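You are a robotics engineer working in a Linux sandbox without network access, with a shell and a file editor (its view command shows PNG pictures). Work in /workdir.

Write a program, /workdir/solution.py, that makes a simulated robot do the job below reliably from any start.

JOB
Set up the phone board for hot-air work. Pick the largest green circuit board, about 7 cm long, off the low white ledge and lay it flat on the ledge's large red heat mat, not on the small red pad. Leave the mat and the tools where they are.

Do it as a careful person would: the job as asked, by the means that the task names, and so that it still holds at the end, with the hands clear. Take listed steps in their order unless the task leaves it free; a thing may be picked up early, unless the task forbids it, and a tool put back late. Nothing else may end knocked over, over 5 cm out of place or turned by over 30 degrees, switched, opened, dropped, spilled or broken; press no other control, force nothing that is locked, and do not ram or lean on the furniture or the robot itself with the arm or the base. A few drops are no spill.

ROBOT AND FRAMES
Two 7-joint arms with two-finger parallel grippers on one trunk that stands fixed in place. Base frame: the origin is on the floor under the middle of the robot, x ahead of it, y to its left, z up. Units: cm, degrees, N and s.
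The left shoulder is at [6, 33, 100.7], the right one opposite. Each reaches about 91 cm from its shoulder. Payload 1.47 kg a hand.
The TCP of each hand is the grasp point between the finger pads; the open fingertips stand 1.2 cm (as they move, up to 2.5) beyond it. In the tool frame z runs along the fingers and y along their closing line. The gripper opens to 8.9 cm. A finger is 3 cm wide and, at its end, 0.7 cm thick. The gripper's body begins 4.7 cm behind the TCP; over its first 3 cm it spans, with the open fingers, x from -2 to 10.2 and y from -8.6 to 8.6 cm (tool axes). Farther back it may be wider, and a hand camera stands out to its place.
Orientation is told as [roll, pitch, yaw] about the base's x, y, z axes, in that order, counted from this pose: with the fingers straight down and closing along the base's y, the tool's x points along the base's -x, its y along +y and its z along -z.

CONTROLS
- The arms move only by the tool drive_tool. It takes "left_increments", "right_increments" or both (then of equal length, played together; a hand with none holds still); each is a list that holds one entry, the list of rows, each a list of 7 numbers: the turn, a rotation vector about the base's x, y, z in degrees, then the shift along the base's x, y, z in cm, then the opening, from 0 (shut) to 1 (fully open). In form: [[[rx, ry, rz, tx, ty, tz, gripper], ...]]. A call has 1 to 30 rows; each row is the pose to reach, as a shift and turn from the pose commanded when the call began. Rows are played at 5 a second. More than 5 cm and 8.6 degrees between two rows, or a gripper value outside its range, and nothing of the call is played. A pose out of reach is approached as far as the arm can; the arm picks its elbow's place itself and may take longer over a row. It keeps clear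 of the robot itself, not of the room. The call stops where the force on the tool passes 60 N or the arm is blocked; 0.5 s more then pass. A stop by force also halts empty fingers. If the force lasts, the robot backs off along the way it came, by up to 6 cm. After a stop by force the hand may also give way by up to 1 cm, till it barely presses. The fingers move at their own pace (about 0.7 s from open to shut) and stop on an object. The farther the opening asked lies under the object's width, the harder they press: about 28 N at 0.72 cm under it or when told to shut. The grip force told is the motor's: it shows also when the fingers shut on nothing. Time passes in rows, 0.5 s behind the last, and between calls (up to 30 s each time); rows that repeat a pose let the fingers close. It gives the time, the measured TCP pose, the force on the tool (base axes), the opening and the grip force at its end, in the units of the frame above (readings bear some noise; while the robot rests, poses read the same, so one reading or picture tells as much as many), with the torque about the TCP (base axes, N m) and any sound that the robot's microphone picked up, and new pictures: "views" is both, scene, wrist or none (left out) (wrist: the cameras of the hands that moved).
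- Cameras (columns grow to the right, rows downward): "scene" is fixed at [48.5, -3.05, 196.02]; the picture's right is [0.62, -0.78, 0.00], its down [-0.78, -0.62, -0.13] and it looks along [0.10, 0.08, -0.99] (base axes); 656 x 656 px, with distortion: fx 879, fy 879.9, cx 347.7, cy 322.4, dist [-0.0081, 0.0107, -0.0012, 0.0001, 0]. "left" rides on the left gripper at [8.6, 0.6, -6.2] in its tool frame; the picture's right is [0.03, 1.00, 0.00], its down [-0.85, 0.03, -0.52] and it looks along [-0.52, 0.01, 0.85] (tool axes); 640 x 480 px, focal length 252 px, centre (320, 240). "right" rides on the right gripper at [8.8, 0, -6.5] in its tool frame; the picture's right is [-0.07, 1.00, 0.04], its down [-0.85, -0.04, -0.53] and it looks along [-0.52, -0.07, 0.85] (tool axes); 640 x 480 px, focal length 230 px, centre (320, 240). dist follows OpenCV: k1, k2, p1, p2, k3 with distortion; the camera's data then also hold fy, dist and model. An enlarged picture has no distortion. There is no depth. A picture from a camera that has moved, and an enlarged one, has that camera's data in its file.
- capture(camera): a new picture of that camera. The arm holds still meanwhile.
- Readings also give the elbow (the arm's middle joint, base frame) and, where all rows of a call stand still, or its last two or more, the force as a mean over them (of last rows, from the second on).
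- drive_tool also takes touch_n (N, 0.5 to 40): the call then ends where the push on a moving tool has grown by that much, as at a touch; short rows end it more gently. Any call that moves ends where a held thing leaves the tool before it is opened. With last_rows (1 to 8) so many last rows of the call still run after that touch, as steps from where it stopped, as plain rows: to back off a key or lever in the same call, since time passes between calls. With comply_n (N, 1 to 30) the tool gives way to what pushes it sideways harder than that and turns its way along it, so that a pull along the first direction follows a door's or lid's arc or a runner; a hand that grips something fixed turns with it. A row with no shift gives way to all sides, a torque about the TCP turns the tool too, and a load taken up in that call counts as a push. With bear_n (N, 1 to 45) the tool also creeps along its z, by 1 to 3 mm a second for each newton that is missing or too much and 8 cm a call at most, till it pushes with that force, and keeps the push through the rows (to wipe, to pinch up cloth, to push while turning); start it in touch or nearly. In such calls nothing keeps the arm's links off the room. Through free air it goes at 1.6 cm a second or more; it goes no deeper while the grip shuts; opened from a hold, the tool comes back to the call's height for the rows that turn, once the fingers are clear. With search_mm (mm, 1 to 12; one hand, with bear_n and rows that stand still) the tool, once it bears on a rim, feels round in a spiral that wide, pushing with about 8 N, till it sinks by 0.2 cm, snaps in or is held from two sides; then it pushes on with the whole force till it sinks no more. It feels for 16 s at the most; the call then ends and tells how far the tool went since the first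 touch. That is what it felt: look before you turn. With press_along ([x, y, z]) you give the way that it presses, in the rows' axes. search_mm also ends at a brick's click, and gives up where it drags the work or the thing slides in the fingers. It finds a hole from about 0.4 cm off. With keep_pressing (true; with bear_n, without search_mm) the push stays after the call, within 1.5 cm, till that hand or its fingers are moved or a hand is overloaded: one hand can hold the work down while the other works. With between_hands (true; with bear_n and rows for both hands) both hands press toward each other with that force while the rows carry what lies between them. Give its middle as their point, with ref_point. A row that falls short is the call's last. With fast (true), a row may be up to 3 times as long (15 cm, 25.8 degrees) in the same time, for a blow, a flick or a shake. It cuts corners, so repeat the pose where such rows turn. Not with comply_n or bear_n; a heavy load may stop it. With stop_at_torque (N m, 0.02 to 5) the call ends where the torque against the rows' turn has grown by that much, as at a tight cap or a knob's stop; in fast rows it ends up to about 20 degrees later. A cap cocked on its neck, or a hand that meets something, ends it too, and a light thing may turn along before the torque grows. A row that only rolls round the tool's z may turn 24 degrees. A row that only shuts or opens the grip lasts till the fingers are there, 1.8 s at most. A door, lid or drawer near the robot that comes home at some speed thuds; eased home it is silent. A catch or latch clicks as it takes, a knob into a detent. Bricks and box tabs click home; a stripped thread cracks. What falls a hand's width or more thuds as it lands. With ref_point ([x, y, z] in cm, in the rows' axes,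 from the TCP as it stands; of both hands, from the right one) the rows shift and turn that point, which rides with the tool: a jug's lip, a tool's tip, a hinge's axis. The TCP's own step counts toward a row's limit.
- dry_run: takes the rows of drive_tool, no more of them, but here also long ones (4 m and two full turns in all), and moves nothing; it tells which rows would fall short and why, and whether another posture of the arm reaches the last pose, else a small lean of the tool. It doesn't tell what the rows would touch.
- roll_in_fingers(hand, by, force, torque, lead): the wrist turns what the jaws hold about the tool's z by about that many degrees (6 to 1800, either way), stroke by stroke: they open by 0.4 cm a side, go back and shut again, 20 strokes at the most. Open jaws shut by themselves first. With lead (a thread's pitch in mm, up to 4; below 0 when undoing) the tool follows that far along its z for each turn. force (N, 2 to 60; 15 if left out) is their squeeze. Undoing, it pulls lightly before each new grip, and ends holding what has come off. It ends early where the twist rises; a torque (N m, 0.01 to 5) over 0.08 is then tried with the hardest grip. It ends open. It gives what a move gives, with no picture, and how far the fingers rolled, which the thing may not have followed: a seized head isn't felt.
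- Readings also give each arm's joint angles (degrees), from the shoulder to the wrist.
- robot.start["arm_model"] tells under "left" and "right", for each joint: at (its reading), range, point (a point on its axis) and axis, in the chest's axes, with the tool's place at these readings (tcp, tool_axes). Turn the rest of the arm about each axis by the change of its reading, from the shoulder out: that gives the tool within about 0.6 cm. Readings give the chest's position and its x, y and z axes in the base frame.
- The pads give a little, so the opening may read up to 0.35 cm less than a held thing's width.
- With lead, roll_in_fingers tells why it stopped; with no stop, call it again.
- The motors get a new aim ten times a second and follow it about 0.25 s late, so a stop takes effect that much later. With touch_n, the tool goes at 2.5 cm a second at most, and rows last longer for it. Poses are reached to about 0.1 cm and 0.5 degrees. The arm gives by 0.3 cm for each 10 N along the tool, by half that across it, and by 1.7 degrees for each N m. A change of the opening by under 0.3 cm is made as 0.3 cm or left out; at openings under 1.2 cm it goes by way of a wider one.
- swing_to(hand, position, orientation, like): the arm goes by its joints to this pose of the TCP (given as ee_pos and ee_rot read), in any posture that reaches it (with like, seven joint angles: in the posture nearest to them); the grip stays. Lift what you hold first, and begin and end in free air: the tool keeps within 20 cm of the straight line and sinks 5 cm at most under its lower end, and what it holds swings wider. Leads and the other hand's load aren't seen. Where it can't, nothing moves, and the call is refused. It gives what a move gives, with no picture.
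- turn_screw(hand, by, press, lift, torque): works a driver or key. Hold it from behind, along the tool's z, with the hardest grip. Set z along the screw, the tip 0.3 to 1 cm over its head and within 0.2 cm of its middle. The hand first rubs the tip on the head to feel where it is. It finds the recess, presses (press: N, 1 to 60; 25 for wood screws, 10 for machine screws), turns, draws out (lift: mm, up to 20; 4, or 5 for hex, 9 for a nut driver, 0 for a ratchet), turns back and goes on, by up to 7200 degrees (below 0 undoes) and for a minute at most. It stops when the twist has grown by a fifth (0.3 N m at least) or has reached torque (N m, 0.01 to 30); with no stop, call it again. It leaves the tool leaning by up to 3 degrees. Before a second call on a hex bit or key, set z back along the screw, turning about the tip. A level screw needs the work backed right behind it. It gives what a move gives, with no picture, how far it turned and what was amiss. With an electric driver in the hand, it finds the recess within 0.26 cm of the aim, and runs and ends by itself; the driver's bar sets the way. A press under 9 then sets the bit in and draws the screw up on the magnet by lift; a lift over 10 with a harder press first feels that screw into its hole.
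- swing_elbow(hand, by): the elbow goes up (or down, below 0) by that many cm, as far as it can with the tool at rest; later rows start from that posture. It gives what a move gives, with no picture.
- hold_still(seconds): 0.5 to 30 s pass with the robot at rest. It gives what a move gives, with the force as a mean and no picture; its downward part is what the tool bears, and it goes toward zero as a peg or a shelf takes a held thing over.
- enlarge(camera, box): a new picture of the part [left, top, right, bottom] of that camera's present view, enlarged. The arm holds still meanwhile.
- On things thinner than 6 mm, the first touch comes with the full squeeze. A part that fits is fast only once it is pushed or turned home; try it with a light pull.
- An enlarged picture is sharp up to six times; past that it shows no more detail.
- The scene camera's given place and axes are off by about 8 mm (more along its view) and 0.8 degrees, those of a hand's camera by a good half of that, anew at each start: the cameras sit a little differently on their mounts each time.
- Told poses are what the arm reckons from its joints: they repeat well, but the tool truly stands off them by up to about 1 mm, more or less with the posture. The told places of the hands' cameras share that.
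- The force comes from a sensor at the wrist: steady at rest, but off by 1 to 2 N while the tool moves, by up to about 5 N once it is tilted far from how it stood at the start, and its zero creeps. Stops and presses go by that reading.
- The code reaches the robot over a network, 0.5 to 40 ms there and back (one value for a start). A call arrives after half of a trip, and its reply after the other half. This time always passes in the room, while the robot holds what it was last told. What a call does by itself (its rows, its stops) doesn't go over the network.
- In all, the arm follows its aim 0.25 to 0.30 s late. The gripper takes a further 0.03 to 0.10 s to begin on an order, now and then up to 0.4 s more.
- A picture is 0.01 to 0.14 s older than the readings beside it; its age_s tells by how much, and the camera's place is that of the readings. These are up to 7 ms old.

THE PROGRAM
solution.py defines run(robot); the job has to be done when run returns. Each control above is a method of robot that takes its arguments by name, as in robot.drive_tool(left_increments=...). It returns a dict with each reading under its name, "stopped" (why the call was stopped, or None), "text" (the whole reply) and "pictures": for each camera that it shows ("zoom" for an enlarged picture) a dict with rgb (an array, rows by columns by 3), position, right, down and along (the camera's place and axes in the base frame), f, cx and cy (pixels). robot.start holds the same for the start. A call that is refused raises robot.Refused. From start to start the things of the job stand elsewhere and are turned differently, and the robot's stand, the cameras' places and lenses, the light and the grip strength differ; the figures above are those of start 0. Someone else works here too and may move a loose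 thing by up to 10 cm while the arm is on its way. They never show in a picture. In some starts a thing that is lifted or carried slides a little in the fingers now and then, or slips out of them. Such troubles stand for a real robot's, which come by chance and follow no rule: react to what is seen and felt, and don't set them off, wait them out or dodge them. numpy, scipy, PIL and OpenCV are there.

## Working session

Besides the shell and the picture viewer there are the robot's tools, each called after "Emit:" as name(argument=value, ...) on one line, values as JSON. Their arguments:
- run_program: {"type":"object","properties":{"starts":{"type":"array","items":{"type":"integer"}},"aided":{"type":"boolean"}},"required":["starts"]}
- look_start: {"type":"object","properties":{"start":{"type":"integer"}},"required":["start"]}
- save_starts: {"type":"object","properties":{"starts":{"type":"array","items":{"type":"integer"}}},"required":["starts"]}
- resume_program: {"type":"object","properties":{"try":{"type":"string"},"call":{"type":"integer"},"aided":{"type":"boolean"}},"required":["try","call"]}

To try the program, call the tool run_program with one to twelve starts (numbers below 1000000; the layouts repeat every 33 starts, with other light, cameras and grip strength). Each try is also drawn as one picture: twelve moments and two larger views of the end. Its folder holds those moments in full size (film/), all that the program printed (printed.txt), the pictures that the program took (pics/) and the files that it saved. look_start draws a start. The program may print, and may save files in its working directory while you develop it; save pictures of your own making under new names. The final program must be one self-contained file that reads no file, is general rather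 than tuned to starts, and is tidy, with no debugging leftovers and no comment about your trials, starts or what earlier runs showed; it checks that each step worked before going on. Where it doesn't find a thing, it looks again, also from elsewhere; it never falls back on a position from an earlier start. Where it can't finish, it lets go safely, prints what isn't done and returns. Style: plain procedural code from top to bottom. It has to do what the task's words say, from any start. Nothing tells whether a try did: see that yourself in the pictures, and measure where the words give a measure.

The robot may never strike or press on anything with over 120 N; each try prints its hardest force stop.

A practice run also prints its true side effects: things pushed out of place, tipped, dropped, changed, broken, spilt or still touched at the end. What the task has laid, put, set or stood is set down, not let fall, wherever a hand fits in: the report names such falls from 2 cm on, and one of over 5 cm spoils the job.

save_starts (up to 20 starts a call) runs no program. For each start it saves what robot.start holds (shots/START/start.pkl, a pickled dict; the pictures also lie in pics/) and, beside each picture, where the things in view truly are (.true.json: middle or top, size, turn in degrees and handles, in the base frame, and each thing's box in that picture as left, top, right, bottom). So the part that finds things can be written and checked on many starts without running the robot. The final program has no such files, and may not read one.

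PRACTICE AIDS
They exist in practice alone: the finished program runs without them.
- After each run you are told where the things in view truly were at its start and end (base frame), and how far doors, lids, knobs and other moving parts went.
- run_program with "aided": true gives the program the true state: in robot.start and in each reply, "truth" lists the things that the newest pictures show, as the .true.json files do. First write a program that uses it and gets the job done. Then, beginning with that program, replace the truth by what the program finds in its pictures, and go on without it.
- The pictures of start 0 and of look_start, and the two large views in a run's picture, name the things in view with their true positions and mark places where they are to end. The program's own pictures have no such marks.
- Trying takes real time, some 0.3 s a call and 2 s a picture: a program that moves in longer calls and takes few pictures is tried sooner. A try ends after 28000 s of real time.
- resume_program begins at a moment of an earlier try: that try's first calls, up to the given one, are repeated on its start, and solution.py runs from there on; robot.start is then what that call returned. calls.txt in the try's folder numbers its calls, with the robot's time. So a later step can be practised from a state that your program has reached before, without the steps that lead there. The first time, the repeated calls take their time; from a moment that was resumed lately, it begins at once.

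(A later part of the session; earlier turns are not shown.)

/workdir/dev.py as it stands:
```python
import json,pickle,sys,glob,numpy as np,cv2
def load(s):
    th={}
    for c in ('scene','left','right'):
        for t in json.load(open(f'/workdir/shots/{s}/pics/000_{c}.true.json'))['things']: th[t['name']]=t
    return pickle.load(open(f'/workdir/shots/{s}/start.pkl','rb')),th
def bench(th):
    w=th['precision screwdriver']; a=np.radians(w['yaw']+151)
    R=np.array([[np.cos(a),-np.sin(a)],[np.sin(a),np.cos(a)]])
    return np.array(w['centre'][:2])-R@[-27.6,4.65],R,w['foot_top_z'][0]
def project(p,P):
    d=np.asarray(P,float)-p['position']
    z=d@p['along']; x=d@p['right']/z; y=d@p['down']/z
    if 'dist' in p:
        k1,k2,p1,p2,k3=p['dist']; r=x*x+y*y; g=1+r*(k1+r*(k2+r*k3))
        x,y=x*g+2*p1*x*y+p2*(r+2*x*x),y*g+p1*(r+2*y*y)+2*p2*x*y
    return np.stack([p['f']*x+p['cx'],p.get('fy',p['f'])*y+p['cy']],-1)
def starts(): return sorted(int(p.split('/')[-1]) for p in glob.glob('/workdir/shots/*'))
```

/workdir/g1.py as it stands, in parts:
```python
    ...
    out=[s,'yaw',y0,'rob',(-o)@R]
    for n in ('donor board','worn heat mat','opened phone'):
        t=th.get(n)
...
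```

View /workdir/m1.png

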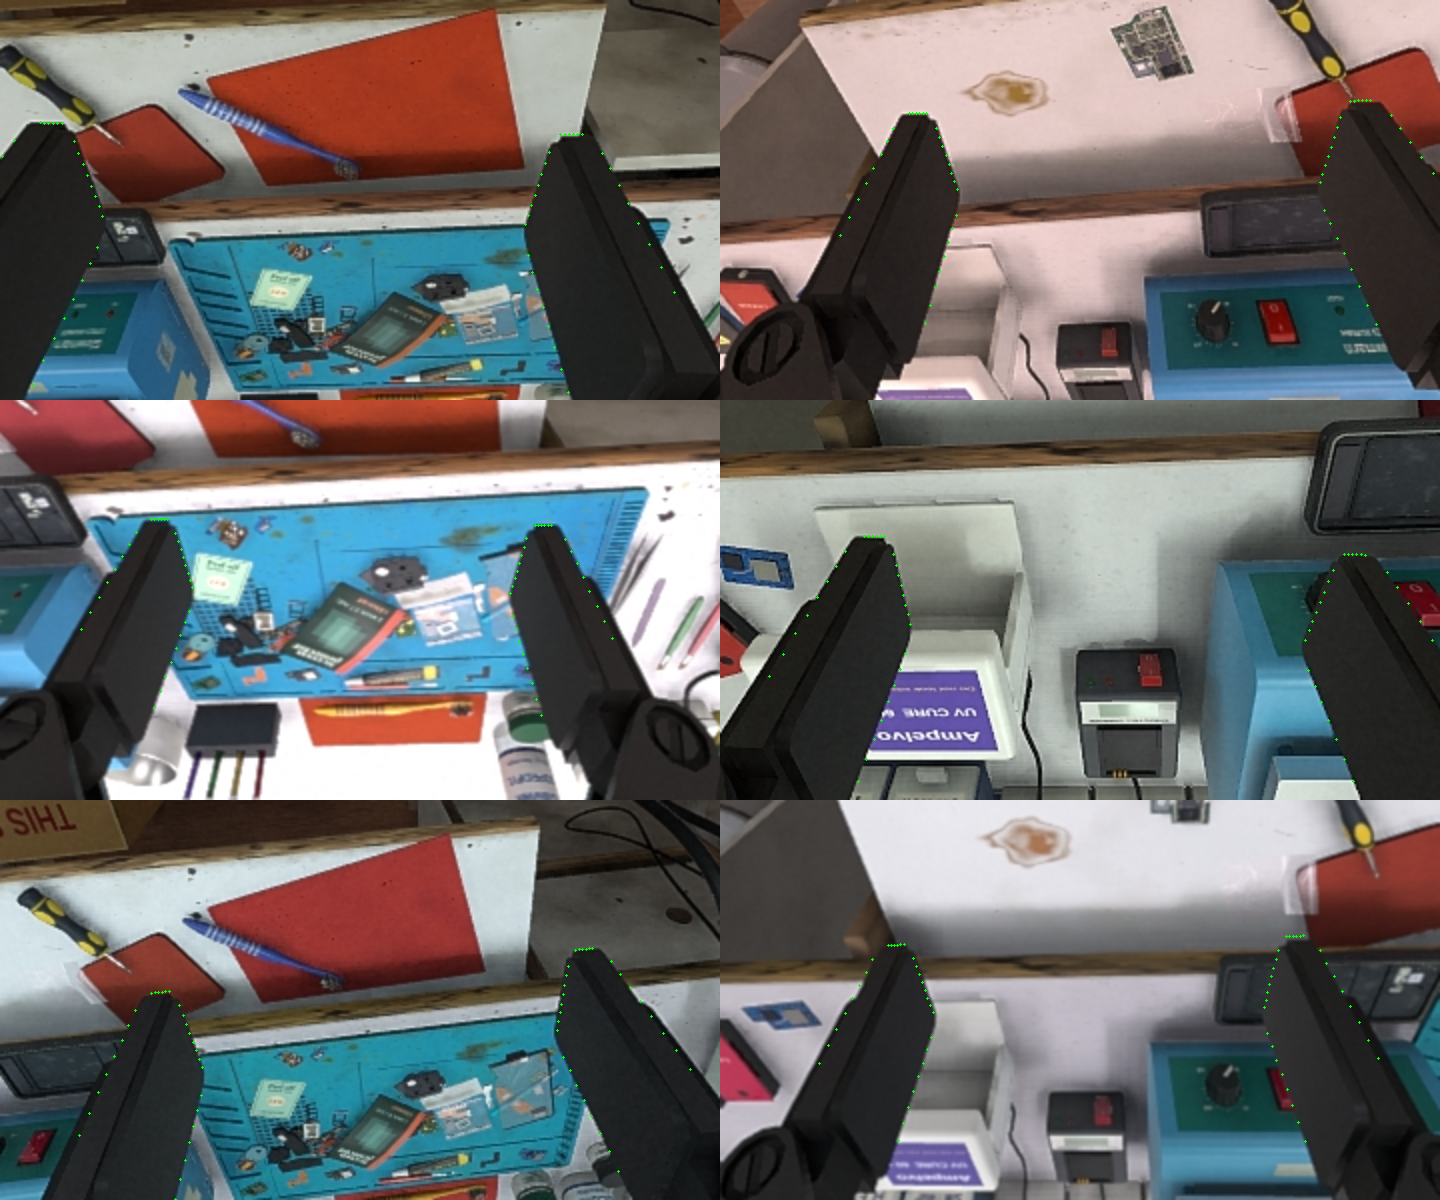

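```bash
cd /workdir; mkdir -p src; cat > src/1_head.py <<'E'
"""Lay the largest circuit board of the white ledge flat on the large red heat mat.

The board's rim is about a millimetre thick. Upright pads ride over it and a hard
squeeze springs it out, so the hand leans, bears on the ledge with the low corners
of its pads, and pinches the long edges lightly.

A hand's stance is (a, b, height, heading, lean): where those corners are, which way
the fingers point over the ledge, and how far they lean from upright. The ledge's frame
has a running in from the front edge, b along it to the left, and height above its top.
Lengths are in cm, angles in degrees, forces in N.
"""
from types import SimpleNamespace

import cv2
import numpy as np
from scipy import ndimage, optimize
from scipy.spatial.transform import Rotation

HANDS = ("left", "right")
OTHER = {"left": "right", "right": "left"}
SIDE = {"left": 1, "right": -1}

FINGERS_DOWN = np.diag([-1.0, 1.0, -1.0])
FULL_OPEN = 8.89
CORNER = np.array([-1.5, 0.0, 2.35])  # the pads' low corners in a pinch, tool axes
ARM_REACH = 64.9                      # shoulder to wrist
WRIST_BACK, WRIST_ASIDE = 24.7, 7.6   # the wrist from the TCP

LEDGE_GUESS = 72.5                    # only aims the first look; the height is measured
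BENCH_LIP = (3.0, 5.5)                # underside and top of the bench over the ledge
BOARD_WIDTH = 4.3


class GiveUp(Exception):
    """The job can't go on."""


# ---------------------------------------------------------------- geometry

def about_z(degrees):
    return Rotation.from_euler("z", degrees, degrees=True).as_matrix()


def wrap(degrees):
    return (degrees + 180.0) % 360.0 - 180.0


def tip_beyond(opening):
    """How far the fingertips stand beyond the TCP: they swing on 5.5 cm links."""
    return np.sqrt(5.5 ** 2 - (opening / 2 - 0.9) ** 2) - 3.0


def to_base(job, points):
    return np.asarray(points, float) @ about_z(job.turn).T + job.origin


def to_ledge(job, points):
    return (np.asarray(points, float) - job.origin) @ about_z(job.turn)


def hand_axes(heading, lean):
    """Tool axes of a leaning hand, with its camera on the high side."""
    return Rotation.from_euler("yz", [lean, heading + 180], degrees=True).as_matrix() @ FINGERS_DOWN


def tool_pose(job, hand):
    turn = Rotation.from_euler("xyz", job.read[hand + "_ee_rot"], degrees=True)
    return np.array(job.read[hand + "_ee_pos"]), turn.as_matrix() @ FINGERS_DOWN


def stance_pose(job, stance):
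    axes = hand_axes(stance[3] + job.turn, stance[4])
    return to_base(job, stance[:3]) - axes @ CORNER, axes


def stance_now(job, hand):
    place, axes = tool_pose(job, hand)
    heading = np.degrees(np.arctan2(axes[0, 1], -axes[1, 1]))
    lean = np.degrees(np.arctan2(axes[2, 0], -axes[2, 2]))
    return np.array([*to_ledge(job, place + axes @ CORNER), wrap(heading - job.turn), lean])


def shoulder(job, hand):
    point = np.array(job.read["arm_model"][hand]["point"][0])
    return to_ledge(job, job.read["chest position"] + point @ np.array(job.read["chest axes"]))


def bearing(job, hand, a, b):
    """The heading that points straight away from the hand's shoulder."""
    root = shoulder(job, hand)
    return np.degrees(np.arctan2(b - root[1], a - root[0]))


def spare_reach(job, hand, points, heading, lean):
    """How much farther the arm could stretch, with the pads' corners at these points."""
    axes = hand_axes(heading, lean)
    span = np.asarray(points) - axes @ (CORNER + [0, 0, WRIST_BACK]) - shoulder(job, hand)
    across = np.linalg.norm(span @ axes[:, :2], axis=-1)
    return ARM_REACH - np.hypot(span @ axes[:, 2], across - WRIST_ASIDE)


E
cat > src/2_motion.py <<'E'
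# ---------------------------------------------------------------- motion

def drive(job, hand, rows, **options):
    """Play rows with one hand; gives why they were stopped, or None."""
    rows = [[float(v) for v in row[:6]] + [float(np.clip(row[6] / FULL_OPEN, 0, 1))] for row in rows]
    reply = job.robot.drive_tool(**{hand + "_increments": [rows]}, **options)
    job.read.update(reply)
    return reply["stopped"]


def row_to(job, hand, stance):
    place, axes = tool_pose(job, hand)
    goal, goal_axes = stance_pose(job, stance)
    return [*Rotation.from_matrix(goal_axes @ axes.T).as_rotvec(degrees=True), *(goal - place)]


def move(job, hand, stances, opening, step=3.0, **options):
    """Go through these stances in straight lines; gives why it was stopped, or None."""
    path = [stance_now(job, hand)]
    for stance in stances:
        change = np.asarray(stance) - path[-1]
        count = max(np.linalg.norm(change[:3]), np.linalg.norm(change[3:]) / 2.3, 0.01) / step
        path += list(np.linspace(path[-1], stance, int(np.ceil(count)) + 1)[1:])
    for first in range(1, len(path), 29):
        rows = [row_to(job, hand, stance) + [opening] for stance in path[first:first + 29]]
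        stopped = drive(job, hand, rows + rows[-1:], **options)
        if stopped:
            return stopped
    return None


def ready_hand(job, hand):
    """Raise the hand and bring its last joint to the middle: the camera then faces outward."""
    model = job.read["arm_model"][hand]
    rise = max(0.0, job.origin[2] + 24 - tool_pose(job, hand)[0][2])
    spin = -model["at"][6] * np.sign(model["axis"][6][2])
    rows = [[0, 0, 0, 0, 0, rise * k / 5, FULL_OPEN] for k in range(1, 6)]
    rows += [[0, 0, spin * k / 24, 0, 0, rise, FULL_OPEN] for k in range(1, 25)]
    if drive(job, hand, rows):
        raise GiveUp("the %s hand can't turn its camera to the ledge" % hand)


E
cat > src/3_see.py <<'E'
# ---------------------------------------------------------------- pictures

def project(picture, points):
    """Pixels of base frame points; what lies behind the camera falls outside."""
    ray = points - picture["position"]
    depth = np.maximum(ray @ picture["along"], 1e-3)
    x = np.clip(ray @ picture["right"] / depth, -3, 3)
    y = np.clip(ray @ picture["down"] / depth, -3, 3)
    k1, k2, p1, p2, k3 = picture.get("dist", np.zeros(5))
    r = np.minimum(x * x + y * y, 1.0)
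    gain = 1 + r * (k1 + r * (k2 + r * k3))
    column = x * gain + 2 * p1 * x * y + p2 * (r + 2 * x * x)
    row = y * gain + p1 * (r + 2 * y * y) + 2 * p2 * x * y
    return np.stack([picture["f"] * column + picture["cx"] - 0.5,
                     picture.get("fy", picture["f"]) * row + picture["cy"] - 0.5], -1)


def sample(image, pixels):
    return cv2.remap(image.astype(np.float32), pixels.astype(np.float32), None, cv2.INTER_LINEAR)


def shot_of(job, hand, picture):
    """A hand camera's picture, with how that hand stood."""
    place, axes = tool_pose(job, hand)
    return dict(picture, hand=hand, tcp=place, axes=axes, opening=job.read[hand + "_gripper_width"])


def take_shot(job, hand):
    return shot_of(job, hand, job.robot.capture(camera=hand)["pictures"][hand])


def camera_offset(shots):
    """How far a hand camera truly sits from its told place, from where it sees its fingers."""
    y, z = FULL_OPEN / 2, tip_beyond(FULL_OPEN)
    edges = [((1.6, y + 0.68, z - 0.6), (1.6, y + 0.68, z - 2.2), (0, 1, 0)),
             ((1.1, y, z - 0.15), (-1.1, y, z - 0.15), (0, -1, 0)),
             ((-1.5, y, z - 0.6), (-1.5, y, z - 3.0), (0, -1, 0)),
             ((1.5, y + 0.15, z - 0.08), (1.5, y + 0.55, z - 0.08), (0.7, 0, 0.7))]
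    outside, inside = (np.vstack([(np.linspace(p, q, 8) + off * np.array(normal)) * [1, side, 1]
                                  for p, q, normal in edges for side in (1, -1)])
                       for off in (0.08, -0.08))
    offset = np.zeros(3)
    for step, count in ((0.1, 14), (0.02, 5)):
        trials = offset + step * (np.indices((2 * count + 1,) * 3).reshape(3, -1).T - count)
        contrast = 0
        for shot in shots:
            light = np.log(cv2.GaussianBlur(shot["rgb"].max(2).astype(np.float32), (0, 0), 0.7) + 60)
            for sign, points in ((1, outside), (-1, inside)):
                points = shot["tcp"] + (points - trials[:, None]) @ shot["axes"].T
                contrast = contrast + sign * sample(light, project(shot, points)).mean(1)
        offset = trials[np.argmax(contrast)]
    return offset


def box_points(x, y, z, spacing):
    """A lattice of points through the box with these extents."""
    lines = [np.linspace(low, high, int(np.ceil(abs(high - low) / spacing)) + 1) for low, high in (x, y, z)]
    return np.stack(np.meshgrid(*lines), -1).reshape(-1, 3)


def hand_boxes(opening):
    """The gripper as boxes in tool axes: its body, then each side's finger and links."""
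    y, z = opening / 2, tip_beyond(opening)
    half = [((-1.6, 1.6), (y, y + 0.7), (z - 4.2, z)),
            ((-0.9, 0.9), (y, y + 1.6), (z - 4.7, z - 1.0)),
            ((-1.4, 1.4), (y, y + 2.4), (z - 5.6, z - 4.2)),
            ((-1.4, 1.4), (2.0, y + 3.5), (z - 6.6, z - 5.6)),
            ((-1.0, 1.0), (2.0, 5.7 + 0.7 * y), (-8.5, z - 6.6))]
    boxes = [((-2.4, 2.4), (-5.3, 5.3), (-8.0, -4.7))]
    return boxes + [(xs, (side * ys[0], side * ys[1]), zs) for xs, ys, zs in half for side in (1, -1)]


def unhidden(shot):
    """The part of a picture that its own hand leaves open."""
    clear = np.ones(shot["rgb"].shape[:2], np.uint8)
    if "hand" in shot:
        for box in hand_boxes(shot["opening"]):
            pixels = project(shot, shot["tcp"] + box_points(*box, 2.0) @ shot["axes"].T)
            cv2.fillConvexPoly(clear, cv2.convexHull(np.round(pixels).astype(np.int32)), 0)
    return cv2.erode(clear, np.ones((7, 7), np.uint8))


def top_view(job, shot, points):
    """The colours that a picture shows at a grid of ledge points, and where it shows any."""
    if "hand" in shot:
        shot = dict(shot, position=shot["position"] + shot["axes"] @ job.offset[shot["hand"]])
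    pixels = project(shot, to_base(job, points))
    return sample(shot["rgb"], pixels), sample(unhidden(shot), pixels) > 0.99


def grid(a, b, height=0.0):
    return np.stack(np.broadcast_arrays(a[:, None], b[None, :], height), -1)


def pale(colour, seen):
    """Where a top view is white, whatever the light's strength and cast."""
    least, most = colour.min(-1), colour.max(-1)
    plain = seen & (least > 0.68 * most)
    if not plain.any():
        return plain
    return plain & (least > 0.55 * np.percentile(least[plain], 90))


# ---------------------------------------------------------------- the ledge

def fit_front_edge(job, shots, turns, shift, cell):
    """Set the ledge's frame on the line where the white top begins, seen from the robot."""
    reach = shift + 14 + 32 * np.sin(np.radians(turns.max()))
    wide = 34 + (shift + 14) * np.sin(np.radians(turns.max())) * 2
    points = grid(np.arange(-reach, reach, cell), np.arange(-wide, wide, 0.5))
    views = [top_view(job, shot, points) for shot in shots]
    weight = sum(seen for _, seen in views).ravel()
    white = sum(pale(*view) for view in views).ravel()
    flat = to_base(job, points).reshape(-1, 3)
    distance = np.linalg.norm(job.origin[:2])
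    lines = distance + np.arange(-shift, shift, cell)
    bins = distance + np.arange(-shift - 14, shift + 14, cell)
    beyond = bins[:-1] + cell / 2 - lines[:, None]
    edge = np.sign(beyond) * cell * ((abs(beyond) < 4 * cell) / (4 * cell) + (abs(beyond) < 12) / 12)
    best = (-1.0, 0.0, 0.0)
    for turn in job.turn + turns:
        a, b = (flat @ about_z(turn))[:, :2].T
        near = abs(b) < 32
        share = np.histogram(a, bins, weights=white * near)[0] / (np.histogram(a, bins, weights=weight * near)[0] + 10)
        score = edge @ share
        best = max(best, (score.max(), turn, lines[score.argmax()]))
    job.turn = best[1]
    job.origin = about_z(job.turn) @ [best[2], 0, job.origin[2]]
    return best[0]


E
cat src/[1-3]*.py > sol.py
cat > t2.py <<'E'
from dev import load,bench,starts
from sol import *
import time
for s in starts():
    st,th=load(s); o,R,_=bench(th); t=time.time()
    job=SimpleNamespace(read=dict(st),turn=0.,origin=np.array([55.,0,LEDGE_GUESS]),offset={h:np.zeros(3) for h in HANDS})
    shots=[shot_of(job,h,st['pictures'][h]) for h in HANDS]
    for sh in shots: job.offset[sh['hand']]=camera_offset([sh])
    q=fit_front_edge(job,shots+[st['pictures']['scene']],np.arange(-70,71,2.),30,.5)
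    a=job.turn-th['precision screwdriver']['yaw']-151; e=(job.origin[:2]-o)@R
    print(s,'%.2f dturn %.1f u %.1f'%(q,a,e[0]),'%.1fs'%(time.time()-t))
E
python3 t2.py
```

```text
0 1.16 dturn 0.0 u -34.3 0.8s
1 1.20 dturn -1.0 u -34.3 0.7s
2 1.12 dturn -1.0 u -34.0 0.7s
3 1.11 dturn -1.0 u -33.9 0.8s
4 1.00 dturn -2.0 u -33.9 0.7s
5 1.18 dturn 0.0 u -34.7 0.7s
6 1.39 dturn 0.0 u -34.2 0.8s
7 1.30 dturn -1.0 u -33.9 0.7s
8 1.20 dturn -1.0 u -34.0 0.7s
9 1.31 dturn 0.0 u -34.5 0.8s
10 1.23 dturn -2.0 u -34.9 0.7s
11 1.39 dturn -1.0 u -34.2 0.7s
12 1.23 dturn -2.0 u -34.1 0.8s
13 1.29 dturn -2.0 u -34.0 0.7s
14 1.53 dturn -1.0 u -34.7 0.8s
15 1.15 dturn 0.0 u -34.0 0.8s
16 1.26 dturn 0.0 u -33.6 0.7s
17 1.47 dturn 0.0 u -34.2 0.7s
18 1.46 dturn -1.0 u -33.0 0.8s
19 1.19 dturn 0.0 u -34.0 0.7s
```

```bash
cd /workdir; cat > t3.py <<'E'
from dev import *
np.set_printoptions(precision=1,suppress=True)
def tri(obs):
    A=np.zeros((3,3));b=np.zeros(3);L=[]
    for s,c,u,v in obs:
        st,th=load(s);o,R,_=bench(th);p=st['pictures'][c];z=th['donor board']['foot_top_z'][0]
        d=p['along']+p['right']*(u-p['cx'])/p['f']+p['down']*(v-p['cy'])/p['f']; d/=np.linalg.norm(d)
        d=np.r_[d[:2]@R,d[2]]; q=np.r_[(p['position'][:2]-o)@R,p['position'][2]-z]
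        M=np.eye(3)-np.outer(d,d);A+=M;b+=M@q;L.append((M,q))
    x=np.linalg.solve(A,b); return x,np.array([np.linalg.norm(M@(x-q)) for M,q in L])
print(tri([(0,'scene',112,148),(0,'left',470,195),(13,'left',515,222),(19,'left',452,168)]))
print(tri([(0,'scene',78,58),(0,'left',560,310),(13,'left',627,322),(19,'left',524,254)]))
ims=[]
for s,c in ((10,'scene'),(19,'scene'),(5,'scene')):
    st,th=load(s);o,R,_=bench(th);p=st['pictures'][c];im=p['rgb'][...,::-1].copy()
    for (u,v),col in (((-42,58),(0,255,0)),((-42,68),(255,255,0)),((-70,58),(0,255,255))):
        for z in range(0,121,20):
            q=project(p,np.r_[R@[u,v]+o,z]); cv2.circle(im,tuple(np.int32(q)),2,col,-1); cv2.putText(im,str(z),tuple(np.int32(q)),0,.35,col)
    ims.append(im[:480,330:])
cv2.imwrite('m1.png',np.hstack(ims))
E
python3 t3.py
```

```text
(array([-29.2,  66.2, -25.5]), array([0.7, 1.3, 1.7, 1.3]))
(array([-25.6,  64.6,   5.7]), array([0.6, 2. , 2.8, 1. ]))
```

View /workdir/m1.png

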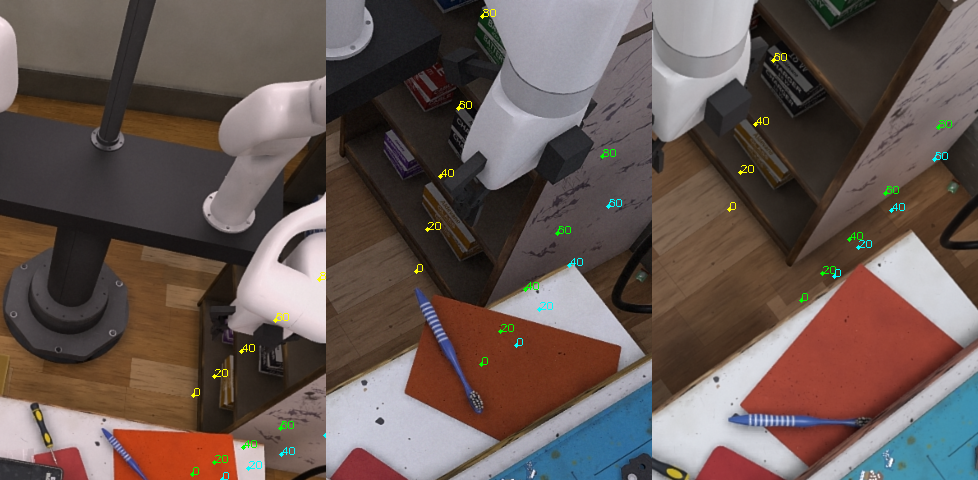

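```bash
cd /workdir
cat > exp.py <<'E'
import pickle
def look_stance(job, hand, a, b, height):
    root = shoulder(job, hand)
    best = (np.inf, None)
    for nearer in np.arange(0, 0.5, 0.03):
        for lean in (20, 30, 40):
            for heading in range(-80, 81, 10):
                point = np.array([a, b, height]) + nearer * (root - [a, b, 0]) * [1, 1, 0]
                point -= hand_axes(heading, lean) @ ([9.0, 0.0, -6.3] - CORNER) * [1, 1, 0]
                cost = 1000 * nearer + 2 * lean + abs(heading)
                if 3 < spare_reach(job, hand, point, heading, lean) < 36 and cost < best[0]:
                    best = (cost, np.array([*point, heading, lean]))
    return best[1]
def touch_down(job, hand, stance, opening, held=False):
    move(job, hand, [stance*[1,1,0,1,1]+[0,0,.7,0,0]], opening, step=.6, touch_n=4)
    st=move(job, hand, [stance*[1,1,0,1,1]+[0,0,-1,0,0]], opening, step=.2, touch_n=3)
    now=stance_now(job,hand)
    return now[2]+(CORNER[2]-tip_beyond(job.read[hand+'_gripper_width']))*np.cos(np.radians(now[4]))
def truth(r,n): return next((t for t in r['truth'] if t['name']==n),None)
def run(robot):
    st=robot.start
    job=SimpleNamespace(robot=robot,read=dict(st),turn=0.,origin=np.array([55.,0,LEDGE_GUESS]),offset={h:np.zeros(3) for h in HANDS})
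    shots=[shot_of(job,h,st['pictures'][h]) for h in HANDS]
    fit_front_edge(job,shots+[st['pictures']['scene']],np.arange(-70,71,2.),30,.5)
    D=dict(start=st,turn=job.turn,origin=job.origin.copy(),shots=shots)
    for h in HANDS: ready_hand(job,h)
    for h in HANDS:
        s=look_stance(job,h,11,SIDE[h]*25,17); q=move(job,h,[s],FULL_OPEN); shots.append(take_shot(job,h))
        print('#',h,q,s.round(1),np.abs(stance_now(job,h)-s).max().round(1),'elbow',to_ledge(job,job.read[h+'_elbow']).round(0),job.read[h+'_joint angles'])
    b=truth(st,'donor board'); job.origin[2]=b['foot_top_z'][0]
    c=to_ledge(job,b['centre']); h='left' if job.turn>25 else 'right'
    if h=='left': move(job,'right',[look_stance(job,'right',-15,-60,22)],FULL_OPEN)
    def snap():
        r=robot.capture(camera=h); shots.append(dict(shot_of(job,h,r['pictures'][h]),truth=r['truth']))
        b=truth(r,'donor board'); return to_ledge(job,b['centre']),b['yaw']-job.turn
    move(job,h,[look_stance(job,h,min(c[0],11),c[1],9)],FULL_OPEN); c,yaw=snap()
    rng=np.random.default_rng(int(st['left_ee_pos'][0]*100))
    for f in (3,6):
        if c[0]>9:
            s=np.array([min(c[0],13.3),c[1],3,np.clip(bearing(job,h,*c[:2]),-20,20),44])
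            move(job,h,[s+[-5,0,5,0,0],s+[0,0,-1.5,0,0]],1.4); z=touch_down(job,h,s,1.4)
            q=drive(job,h,[[0,0,0,*about_z(job.turn)@[-.3*max(k,0),0,0],1.4] for k in range(-3,11)],bear_n=f,press_along=[0,0,-1])
            e=stance_now(job,h); move(job,h,[e+[0,0,1.5,0,0]],1.4); move(job,h,[e+[-3,0,7,0,0]],FULL_OPEN)
            c2,y2=snap(); print('# slide',f,round(z,2),q,(e-s)[:2].round(1),(c2-c).round(1),y2-yaw); c,yaw=c2,y2
    for i in range(8):
        lean=rng.choice([16,24,30,37,44,50]); ex=rng.uniform(-1.2,1.2); ey=rng.uniform(-.4,.4); eh=rng.uniform(-4,4); g=rng.choice([4.25,4.2,4.15,4.1]); bear=rng.choice([2,3,5])
        hd=(yaw+90)%180-90
        s=np.array([*(c+about_z(hd)@[ex,ey,0])[:2],2.5,hd+eh,lean]); w=6.0
        move(job,h,[s+[0,0,4,0,0],s],w)
        if i<3: snap()
        z=touch_down(job,h,s,w); out=['lean',lean,'err %.1f %.1f %.0f'%(ex,ey,eh),'bear',bear]
        for k in range(5):
            ws=([5.6]*2+[5.25]*2 if k==0 else [])+[g+.7]*3+[g+.35]*3+[g]*4
            q=drive(job,h,[[0]*6+[x] for x in ws],bear_n=float(bear),press_along=[0,0,-1])
            f=job.read[h+'_grasp_force']
            out+=['%.2f:%.2f/%.0f%s'%(g,job.read[h+'_gripper_width'],f,'!' if q else '')]
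            if q: continue
            if f>3: break
            if k<4: g-=.05
        move(job,h,[stance_now(job,h)+[0,0,1.2,0,0]],g,step=.4); out+=['lift',round(job.read[h+'_grasp_force'])]
        b0=to_ledge(job,truth(st,'precision screwdriver')['centre'])[1]-20
        hd=rng.uniform(-40,20)
        for db in (6,-6,6,0):
            if job.read[h+'_grasp_force']<1: break
            move(job,h,[[7,b0+db,1.2,hd,lean]],g,step=2); out+=[round(job.read[h+'_grasp_force'])]
        if job.read[h+'_grasp_force']>=1:
            if i<2: snap()
            touch_down(job,h,stance_now(job,h),g); drive(job,h,[[0]*6+[5.5]]*2)
        else: out+=['LOST']
        move(job,h,[stance_now(job,h)+[0,0,6,0,0]],6); c,yaw=snap()
        if i>1: shots.pop()
        print('#',*out)
    pickle.dump(D,open('data.pkl','wb'))
    print('\n'*3000)
E
cat src/[1-3]*.py exp.py > solution.py
```

```text
(no output)
```

Emit:
run_program(starts=[3,7,8,10,18,19], aided=true)

```text
start 3: the program ran to its end; ended at 227 s after 113 calls; force stops 0; side effects: none; picture: runs/009_start3/film.png
truly, at the start (base frame, cm): donor board middle [48.9, -36.3, 73.3], turned -129.0 degrees; worn heat mat top [50.4, 10.3, 73.3], turned -110.0 degrees; warmer dial middle [57.9, -27.2, 83.7], turned to 0.0 degrees (shut 0.0, open 270.0); warmer power switch middle [58.8, -22.8, 83.8], turned to -0.0 degrees (shut 0.0, open 24.0); blue port board middle [59.0, 4.0, 78.9], turned -39.0 degrees; SIM reader flex cable middle [59.4, 0.9, 79.0], turned 34.0 degrees; old toothbrush middle [50.2, 2.6, 74.0], turned -148.0 degrees; opened phone middle [54.8, -18.8, 79.0], turned -95.0 degrees; display label card middle [65.7, -2.0, 78.9], turned -27.0 degrees; UV start key middle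 [57.8, -54.2, 87.6], slid to -0.0 (shut 0.0, open 0.2); clear wrapper film middle [49.7, -21.3, 73.3], its own corners [[46.2, -18.3, 73.8], [47.1, -25.1, 73.1], [53.2, -24.4, 73.1], [52.4, -17.5, 73.8]], 100% lying open; precision screwdriver middle [43.0, -16.2, 74.0], turned -156.0 degrees; UV curing lamp middle [58.6, -50.5, 83.0], turned -95.0 degrees; black SIM tray middle [68.9, 1.1, 79.0], turned -8.0 degrees; camera bracket middle [67.0, 13.7, 79.1], turned -79.0 degrees; red laminating pad middle [51.1, -12.8, 73.4], turned -74.0 degrees
truly, at the end (base frame, cm): donor board middle [49.4, -42.0, 73.3], turned -130.0 degrees; worn heat mat top [50.4, 10.3, 73.3], turned -110.0 degrees; UV curing lamp middle [59.6, -50.7, 83.0], turned -96.0 degrees; warmer dial middle [57.9, -27.2, 83.7], turned to 0.0 degrees (shut 0.0, open 270.0); charger power switch middle [68.1, -37.1, 80.5], turned to -0.0 degrees (shut 0.0, open 24.0); warmer power switch middle [58.8, -22.8, 83.8], turned to -0.0 degrees (shut 0.0, open 24.0); scratched circuit board middle [57.3, -63.0, 78.7], turned -116.0 degrees; blue port board middle [59.0, 4.0, 78.9], turned -39.0 degrees; cell charger middle [73.6, -39.2, 80.6], turned -95.0 degrees; clear wrapper film middle [49.7, -21.3, 73.3], its own corners [[46.2, -18.3, 73.8], [47.1, -25.1, 73.1], [53.2, -24.4, 73.1], [52.4, -17.5, 73.8]], 100% lying open; opened phone middle [54.8, -18.8, 79.0], turned -95.0 degrees; old toothbrush middle [50.2, 2.6, 74.0], turned -148.0 degrees; buzzer module middle [65.2, 24.4, 79.2], turned -80.0 degrees; camera bracket middle [67.0, 13.7, 79.1], turned -79.0 degrees; SIM reader flex cable middle [59.4, 0.9, 79.0], turned 34.0 degrees; headphone jack board middle [66.0, 27.7, 78.9], turned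 -44.0 degrees
truly, parts that move: warmer dial turns from 0 (shut) to 270 (open) degrees: 0 at the start, 0 to 0 on the way, 0 at the end; warmer power switch turns from 0 (shut) to 24 (open) degrees: -0 at the start, -0 to -0 on the way, -0 at the end; UV start key slides from 0 (shut) to 2 (open) mm: -0 at the start, -0 to -0 on the way, -0 at the end; charger power switch turns from 0 (shut) to 24 (open) degrees: -0 at the start, -0 to -0 on the way, -0 at the end; sprung contact pins slides from 0 (shut) to 3 (open) mm: -0 at the start, -0 to -0 on the way, -0 at the end

start 7: the program ran to its end; ended at 228 s after 114 calls; force stops 0; side effects: none; picture: runs/009_start7/film.png
truly, at the start (base frame, cm): donor board middle [66.7, 16.7, 73.7], turned -125.0 degrees; worn heat mat top [23.3, 65.1, 73.7], turned -33.0 degrees; warmer power switch middle [56.5, 43.3, 84.2], turned to -0.0 degrees (shut 0.0, open 24.0); opened phone middle [50.7, 41.4, 79.4], turned -41.0 degrees; warmer dial middle [59.0, 39.6, 84.1], turned to 0.0 degrees (shut 0.0, open 270.0); SIM reader flex cable middle [40.0, 60.3, 79.4], turned 80.0 degrees; display label card middle [46.4, 62.8, 79.3], turned 19.0 degrees; screen warmer middle [64.6, 51.3, 84.3], turned -49.0 degrees; blue port board middle [37.4, 62.2, 79.3], turned 7.0 degrees; red laminating pad middle [43.9, 44.9, 73.8], turned -28.0 degrees; black SIM tray middle [46.4, 67.2, 79.4], turned 38.0 degrees; clear wrapper film middle [49.1, 37.9, 73.7], its own corners [[44.5, 37.5, 74.2], [50.0, 33.3, 73.5], [53.8, 38.3, 73.5], [48.2, 42.4, 74.3]], 100% lying open; precision screwdriver middle [40.8, 36.6, 74.4], turned -110.0 degrees; vibration motor middle [50.5, 68.2, 79.4], turned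 50.0 degrees; white loudspeaker middle [49.1, 69.0, 79.4], turned 35.0 degrees; speaker box middle [52.1, 68.2, 79.5], turned 62.0 degrees
truly, at the end (base frame, cm): worn heat mat top [23.3, 65.1, 73.7], turned -33.0 degrees; UV start key middle [82.7, 23.1, 88.0], slid to -0.0 (shut 0.0, open 0.2); UV curing lamp middle [80.3, 26.0, 83.4], turned -43.0 degrees; charger power switch middle [73.2, 40.0, 80.9], turned to -0.0 degrees (shut 0.0, open 24.0); scratched circuit board middle [80.9, 11.7, 79.1], turned -49.0 degrees; cell charger middle [78.6, 42.6, 81.0], turned -49.0 degrees; warmer dial middle [59.0, 39.6, 84.1], turned to 0.0 degrees (shut 0.0, open 270.0); UV lamp cord middle [87.2, 40.7, 80.2]; old phone cell middle [89.7, 9.8, 80.0], turned 41.0 degrees; phone back cover middle [90.6, 10.6, 80.4], turned -49.0 degrees; new phone cell middle [95.1, 22.7, 79.3], turned 11.0 degrees; keypad phone middle [90.6, 10.6, 79.6], turned -49.0 degrees; warmer power switch middle [56.5, 43.3, 84.2], turned to -0.0 degrees (shut 0.0, open 24.0); screen warmer middle [64.6, 51.3, 84.3], turned -49.0 degrees; opened phone middle [50.7, 41.4, 79.4], turned -41.0 degrees; cell charger cord middle [86.9, 49.5, 81.0]
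truly, parts that move: warmer power switch turns from 0 (shut) to 24 (open) degrees: -0 at the start, -0 to -0 on the way, -0 at the end; warmer dial turns from 0 (shut) to 270 (open) degrees: 0 at the start, 0 to 0 on the way, 0 at the end; UV start key slides from 0 (shut) to 2 (open) mm: -0 at the start, -0 to -0 on the way, -0 at the end; charger power switch turns from 0 (shut) to 24 (open) degrees: -0 at the start, -0 to -0 on the way, -0 at the end; sprung contact pins slides from 0 (shut) to 3 (open) mm: -0 at the start, -0 to -0 on the way, -0 at the end

start 8: the program ran to its end; ended at 211 s after 112 calls; force stops 0; side effects: none; picture: runs/009_start8/film.png
truly, at the start (base frame, cm): donor board middle [63.5, -26.8, 72.4], turned -103.0 degrees; worn heat mat top [58.6, 24.6, 72.4], turned -153.0 degrees; old toothbrush middle [53.3, 19.0, 73.1], turned 170.0 degrees; blue port board middle [70.3, 16.4, 78.0], turned -33.0 degrees; warmer dial middle [72.4, -14.8, 82.8], turned to 0.0 degrees (shut 0.0, open 270.0); SIM reader flex cable middle [71.1, 13.4, 78.1], turned 44.0 degrees; opened phone middle [67.7, -10.9, 78.1], turned -84.0 degrees; warmer power switch middle [72.9, -10.3, 82.9], turned to -0.0 degrees (shut 0.0, open 24.0); camera bracket middle [77.3, 26.8, 78.2], turned -73.0 degrees; clear wrapper film middle [63.7, -9.8, 72.4], its own corners [[59.9, -7.1, 72.9], [61.5, -13.9, 72.2], [67.5, -12.5, 72.2], [66.0, -5.7, 72.9]], 100% lying open; buzzer module middle [74.4, 37.3, 78.2], turned -74.0 degrees; precision screwdriver middle [56.5, -5.4, 73.1], turned -150.0 degrees; UV curing lamp middle [75.6, -37.9, 82.1], turned -89.0 degrees; headphone jack board middle [74.9, 40.6, 78.0], turned -38.0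 degrees; display label card middle [77.6, 11.0, 78.0], turned -21.0 degrees; used paper wipe middle [80.1, 30.3, 78.1], its own corners [[77.5, 33.1, 78.0], [79.8, 26.6, 78.0], [82.7, 27.6, 78.0], [80.4, 34.1, 78.0]], 100% lying open
truly, at the end (base frame, cm): donor board middle [57.6, -25.7, 72.4], turned 143.0 degrees; worn heat mat top [58.6, 24.6, 72.4], turned -153.0 degrees; opened phone middle [67.7, -10.9, 78.1], turned -84.0 degrees; warmer dial middle [72.4, -14.8, 82.8], turned to 0.0 degrees (shut 0.0, open 270.0); clear wrapper film middle [63.7, -9.8, 72.4], its own corners [[59.9, -7.1, 72.9], [61.5, -13.9, 72.2], [67.5, -12.5, 72.2], [66.0, -5.7, 72.9]], 100% lying open; old toothbrush middle [53.3, 19.0, 73.1], turned 170.0 degrees; precision screwdriver middle [56.5, -5.4, 73.1], turned -150.0 degrees; warmer power switch middle [72.9, -10.3, 82.9], turned to -0.0 degrees (shut 0.0, open 24.0); blue port board middle [70.3, 16.4, 78.0], turned -33.0 degrees; UV curing lamp middle [75.6, -37.9, 82.1], turned -89.0 degrees; SIM reader flex cable middle [71.1, 13.4, 78.1], turned 44.0 degrees; charger power switch middle [83.6, -23.6, 79.6], turned to -0.0 degrees (shut 0.0, open 24.0); camera bracket middle [77.3, 26.8, 78.2], turned -73.0 degrees; red laminating pad middle [64.2, -1.0, 72.5], turned -68.0 degrees; buzzer module middle [74.4, 37.3, 78.2], turned -74.0 degrees; headphone jack board middle [74.9, 40.6, 78.0], turned -38.0 degrees
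truly, parts that move: warmer dial turns from 0 (shut) to 270 (open) degrees: 0 at the start, 0 to 0 on the way, 0 at the end; warmer power switch turns from 0 (shut) to 24 (open) degrees: -0 at the start, -0 to -0 on the way, -0 at the end; charger power switch turns from 0 (shut) to 24 (open) degrees: -0 at the start, -0 to -0 on the way, -0 at the end

start 10: the program ran to its end; ended at 205 s after 110 calls; force stops 0; side effects: none; picture: runs/009_start10/film.png
truly, at the start (base frame, cm): donor board middle [70.6, -13.0, 72.0], turned 10.0 degrees; worn heat mat top [70.7, 26.4, 72.1], turned -91.0 degrees; old toothbrush middle [73.1, 19.0, 72.8], turned -129.0 degrees; blue port board middle [84.2, 23.0, 77.7], turned -30.0 degrees; SIM reader flex cable middle [85.1, 20.1, 77.7], turned 48.0 degrees; buzzer module middle [87.3, 44.1, 77.9], turned -71.0 degrees; precision screwdriver middle [71.4, 0.6, 72.8], turned -147.0 degrees; camera bracket middle [90.7, 33.7, 77.9], turned -70.0 degrees; headphone jack board middle [87.6, 47.4, 77.7], turned -35.0 degrees; red laminating pad middle [79.0, 5.4, 72.1], turned -65.0 degrees
truly, at the end (base frame, cm): donor board middle [70.8, -19.6, 72.0], turned 12.0 degrees; worn heat mat top [70.7, 26.4, 72.1], turned -91.0 degrees; clear wrapper film middle [78.8, -3.4, 72.1], its own corners [[74.9, -0.9, 72.5], [76.8, -7.6, 71.9], [82.8, -5.9, 71.9], [80.9, 0.7, 72.5]], 100% lying open; warmer dial middle [87.8, -8.1, 82.4], turned to 0.0 degrees (shut 0.0, open 270.0); precision screwdriver middle [71.4, 0.6, 72.8], turned -147.0 degrees; opened phone middle [82.8, -2.2, 77.8], turned -85.0 degrees; old toothbrush middle [73.1, 19.0, 72.8], turned -129.0 degrees; blue port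 board middle [84.2, 23.0, 77.7], turned -30.0 degrees; warmer power switch middle [88.0, -3.5, 82.5], turned to -0.0 degrees (shut 0.0, open 24.0); SIM reader flex cable middle [85.1, 20.1, 77.7], turned 48.0 degrees; UV curing lamp middle [92.0, -30.9, 81.7], turned -86.0 degrees; UV start key middle [91.8, -34.8, 86.3], slid to -0.0 (shut 0.0, open 0.2); red laminating pad middle [79.0, 5.4, 72.1], turned -65.0 degrees; camera bracket middle [90.7, 33.7, 77.9], turned -70.0 degrees; charger power switch middle [99.3, -16.3, 79.2], turned to -0.0 degrees (shut 0.0, open 24.0); buzzer module middle [87.3, 44.1, 77.9], turned -71.0 degrees
truly, parts that move: warmer dial turns from 0 (shut) to 270 (open) degrees: 0 at the start, 0 to 0 on the way, 0 at the end; UV start key slides from 0 (shut) to 2 (open) mm: -0 at the start, -0 to -0 on the way, -0 at the end; warmer power switch turns from 0 (shut) to 24 (open) degrees: -0 at the start, -0 to -0 on the way, -0 at the end; charger power switch turns from 0 (shut) to 24 (open) degrees: -0 at the start, -0 to -0 on the way, -0 at the end

start 18: the program ran to its end; ended at 234 s after 138 calls; force stops 0; side effects: none; picture: runs/009_start18/film.png
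truly, at the start (base frame, cm): donor board middle [67.5, -31.9, 73.5], turned 154.0 degrees; worn heat mat top [61.3, 30.1, 73.6], turned -51.0 degrees; blue port board middle [69.2, 21.2, 79.2], turned -28.0 degrees; SIM reader flex cable middle [70.3, 18.2, 79.2], turned 45.0 degrees; old toothbrush middle [67.8, 26.0, 74.3], turned -89.0 degrees; camera bracket middle [75.2, 32.2, 79.4], turned -68.0 degrees; buzzer module middle [71.4, 42.4, 79.4], turned -69.0 degrees; display label card middle [77.0, 16.5, 79.2], turned -16.0 degrees; used paper wipe middle [77.7, 36.0, 79.2], its own corners [[74.9, 38.5, 79.2], [77.8, 32.2, 79.2], [80.5, 33.5, 79.2], [77.7, 39.8, 79.2]], 100% lying open; headphone jack board middle [71.6, 45.7, 79.2], turned -33.0 degrees; black SIM tray middle [79.5, 20.2, 79.2], turned 3.0 degrees; red laminating pad middle [64.8, 3.2, 73.6], turned -63.0 degrees; blue SIM tray middle [81.2, 23.3, 79.2], turned -7.0 degrees; steel connector bracket middle [78.4, 40.2, 79.3], turned 12.0 degrees; precision screwdriver middle [57.5, -1.7, 74.2], turned -144.0 degrees; side key board middle [75.0, 45.5, 79.2], turned -51.0 degrees
truly, at the end (base frame, cm): donor board middle [60.8, -21.4, 73.5], turned -165.0 degrees; worn heat mat top [61.3, 30.1, 73.6], turned -51.0 degrees; warmer dial middle [74.1, -9.7, 83.9], turned to 0.0 degrees (shut 0.0, open 270.0); clear wrapper film middle [65.0, -5.4, 73.6], its own corners [[61.0, -3.1, 74.0], [63.2, -9.7, 73.4], [69.1, -7.8, 73.4], [66.9, -1.2, 74.1]], 100% lying open; precision screwdriver middle [57.5, -1.7, 74.2], turned -144.0 degrees; warmer power switch middle [74.2, -5.2, 84.0], turned to -0.0 degrees (shut 0.0, open 24.0); opened phone middle [69.6, -2.0, 79.3], turned -84.0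 degrees; blue port board middle [69.2, 21.2, 79.2], turned -28.0 degrees; UV curing lamp middle [79.4, -32.4, 83.2], turned -84.0 degrees; UV start key middle [79.3, -36.2, 87.8], slid to -0.0 (shut 0.0, open 0.2); SIM reader flex cable middle [70.3, 18.2, 79.2], turned 45.0 degrees; buzzer module middle [71.4, 42.4, 79.4], turned -69.0 degrees; camera bracket middle [75.2, 32.2, 79.4], turned -68.0 degrees; charger power switch middle [86.1, -17.4, 80.7], turned to -0.0 degrees (shut 0.0, open 24.0); red laminating pad middle [64.8, 3.2, 73.6], turned -63.0 degrees; headphone jack board middle [71.6, 45.7, 79.2], turned -33.0 degrees
truly, parts that move: warmer dial turns from 0 (shut) to 270 (open) degrees: 0 at the start, 0 to 0 on the way, 0 at the end; warmer power switch turns from 0 (shut) to 24 (open) degrees: -0 at the start, -0 to -0 on the way, -0 at the end; UV start key slides from 0 (shut) to 2 (open) mm: -0 at the start, -0 to -0 on the way, -0 at the end; charger power switch turns from 0 (shut) to 24 (open) degrees: -0 at the start, -0 to -0 on the way, -0 at the end

start 19: the program ran to its end; ended at 192 s after 102 calls; force stops 0; side effects: none; picture: runs/009_start19/film.png
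truly, at the start (base frame, cm): donor board middle [57.5, -27.9, 72.5], turned -172.0 degrees; worn heat mat top [62.9, 21.2, 72.6], turned -154.0 degrees; old toothbrush middle [57.4, 15.7, 73.3], turned 169.0 degrees; blue port board middle [75.3, 12.5, 78.2], turned -38.0 degrees; SIM reader flex cable middle [75.8, 9.4, 78.3], turned 38.0 degrees; precision screwdriver middle [59.5, -7.9, 73.3], turned -155.0 degrees; warmer dial middle [74.4, -18.8, 83.0], turned to 0.0 degrees (shut 0.0, open 270.0); camera bracket middle [83.3, 22.2, 78.4], turned -78.0 degrees; buzzer module middle [81.4, 32.9, 78.4], turned -79.0 degrees; warmer power switch middle [75.3, -14.3, 83.1], turned to -0.0 degrees (shut 0.0, open 24.0); clear wrapper film middle [66.3, -12.9, 72.6], its own corners [[62.7, -9.9, 73.1], [63.7, -16.8, 72.4], [69.8, -15.9, 72.4], [68.9, -9.1, 73.1]], 100% lying open; opened phone middle [71.4, -10.4, 78.3], turned -94.0 degrees; light sensor board middle [85.3, 19.7, 78.2], turned -64.0 degrees; display label card middle [82.1, 6.5, 78.2], turned -26.0 degrees; UV curing lamp middle [75.4, -42.0, 82.3], turned -94.0 degrees; used paper wipe middle [86.4, 25.5, 78.3], its own corners [[84.1, 28.4, 78.2], [85.8, 21.8, 78.2], [88.7, 22.5, 78.2], [87.1, 29.2, 78.2]], 100% lying open
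truly, at the end (base frame, cm): donor board middle [58.9, -27.9, 72.5], turned 168.0 degrees; worn heat mat top [62.9, 21.2, 72.6], turned -154.0 degrees; warmer dial middle [74.4, -18.8, 83.0], turned to 0.0 degrees (shut 0.0, open 270.0); clear wrapper film middle [66.3, -12.9, 72.6], its own corners [[62.7, -9.9, 73.1], [63.7, -16.8, 72.4], [69.8, -15.9, 72.4], [68.9, -9.1, 73.1]], 100% lying open; old toothbrush middle [57.4, 15.7, 73.3], turned 169.0 degrees; precision screwdriver middle [59.5, -7.9, 73.3], turned -155.0 degrees; warmer power switch middle [75.3, -14.3, 83.1], turned to -0.0 degrees (shut 0.0, open 24.0); opened phone middle [71.4, -10.4, 78.3], turned -94.0 degrees; blue port board middle [75.3, 12.5, 78.2], turned -38.0 degrees; UV curing lamp middle [75.4, -42.0, 82.3], turned -94.0 degrees; SIM reader flex cable middle [75.8, 9.4, 78.3], turned 38.0 degrees; red laminating pad middle [67.6, -4.0, 72.7], turned -73.0 degrees; camera bracket middle [83.3, 22.2, 78.4], turned -78.0 degrees; buzzer module middle [81.4, 32.9, 78.4], turned -79.0 degrees; light sensor board middle [85.3, 19.7, 78.2], turned -64.0 degrees; display label card middle [82.1, 6.5, 78.2], turned -26.0 degrees
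truly, parts that move: warmer dial turns from 0 (shut) to 270 (open) degrees: 0 at the start, 0 to 0 on the way, 0 at the end; warmer power switch turns from 0 (shut) to 24 (open) degrees: -0 at the start, -0 to -0 on the way, -0 at the end
```

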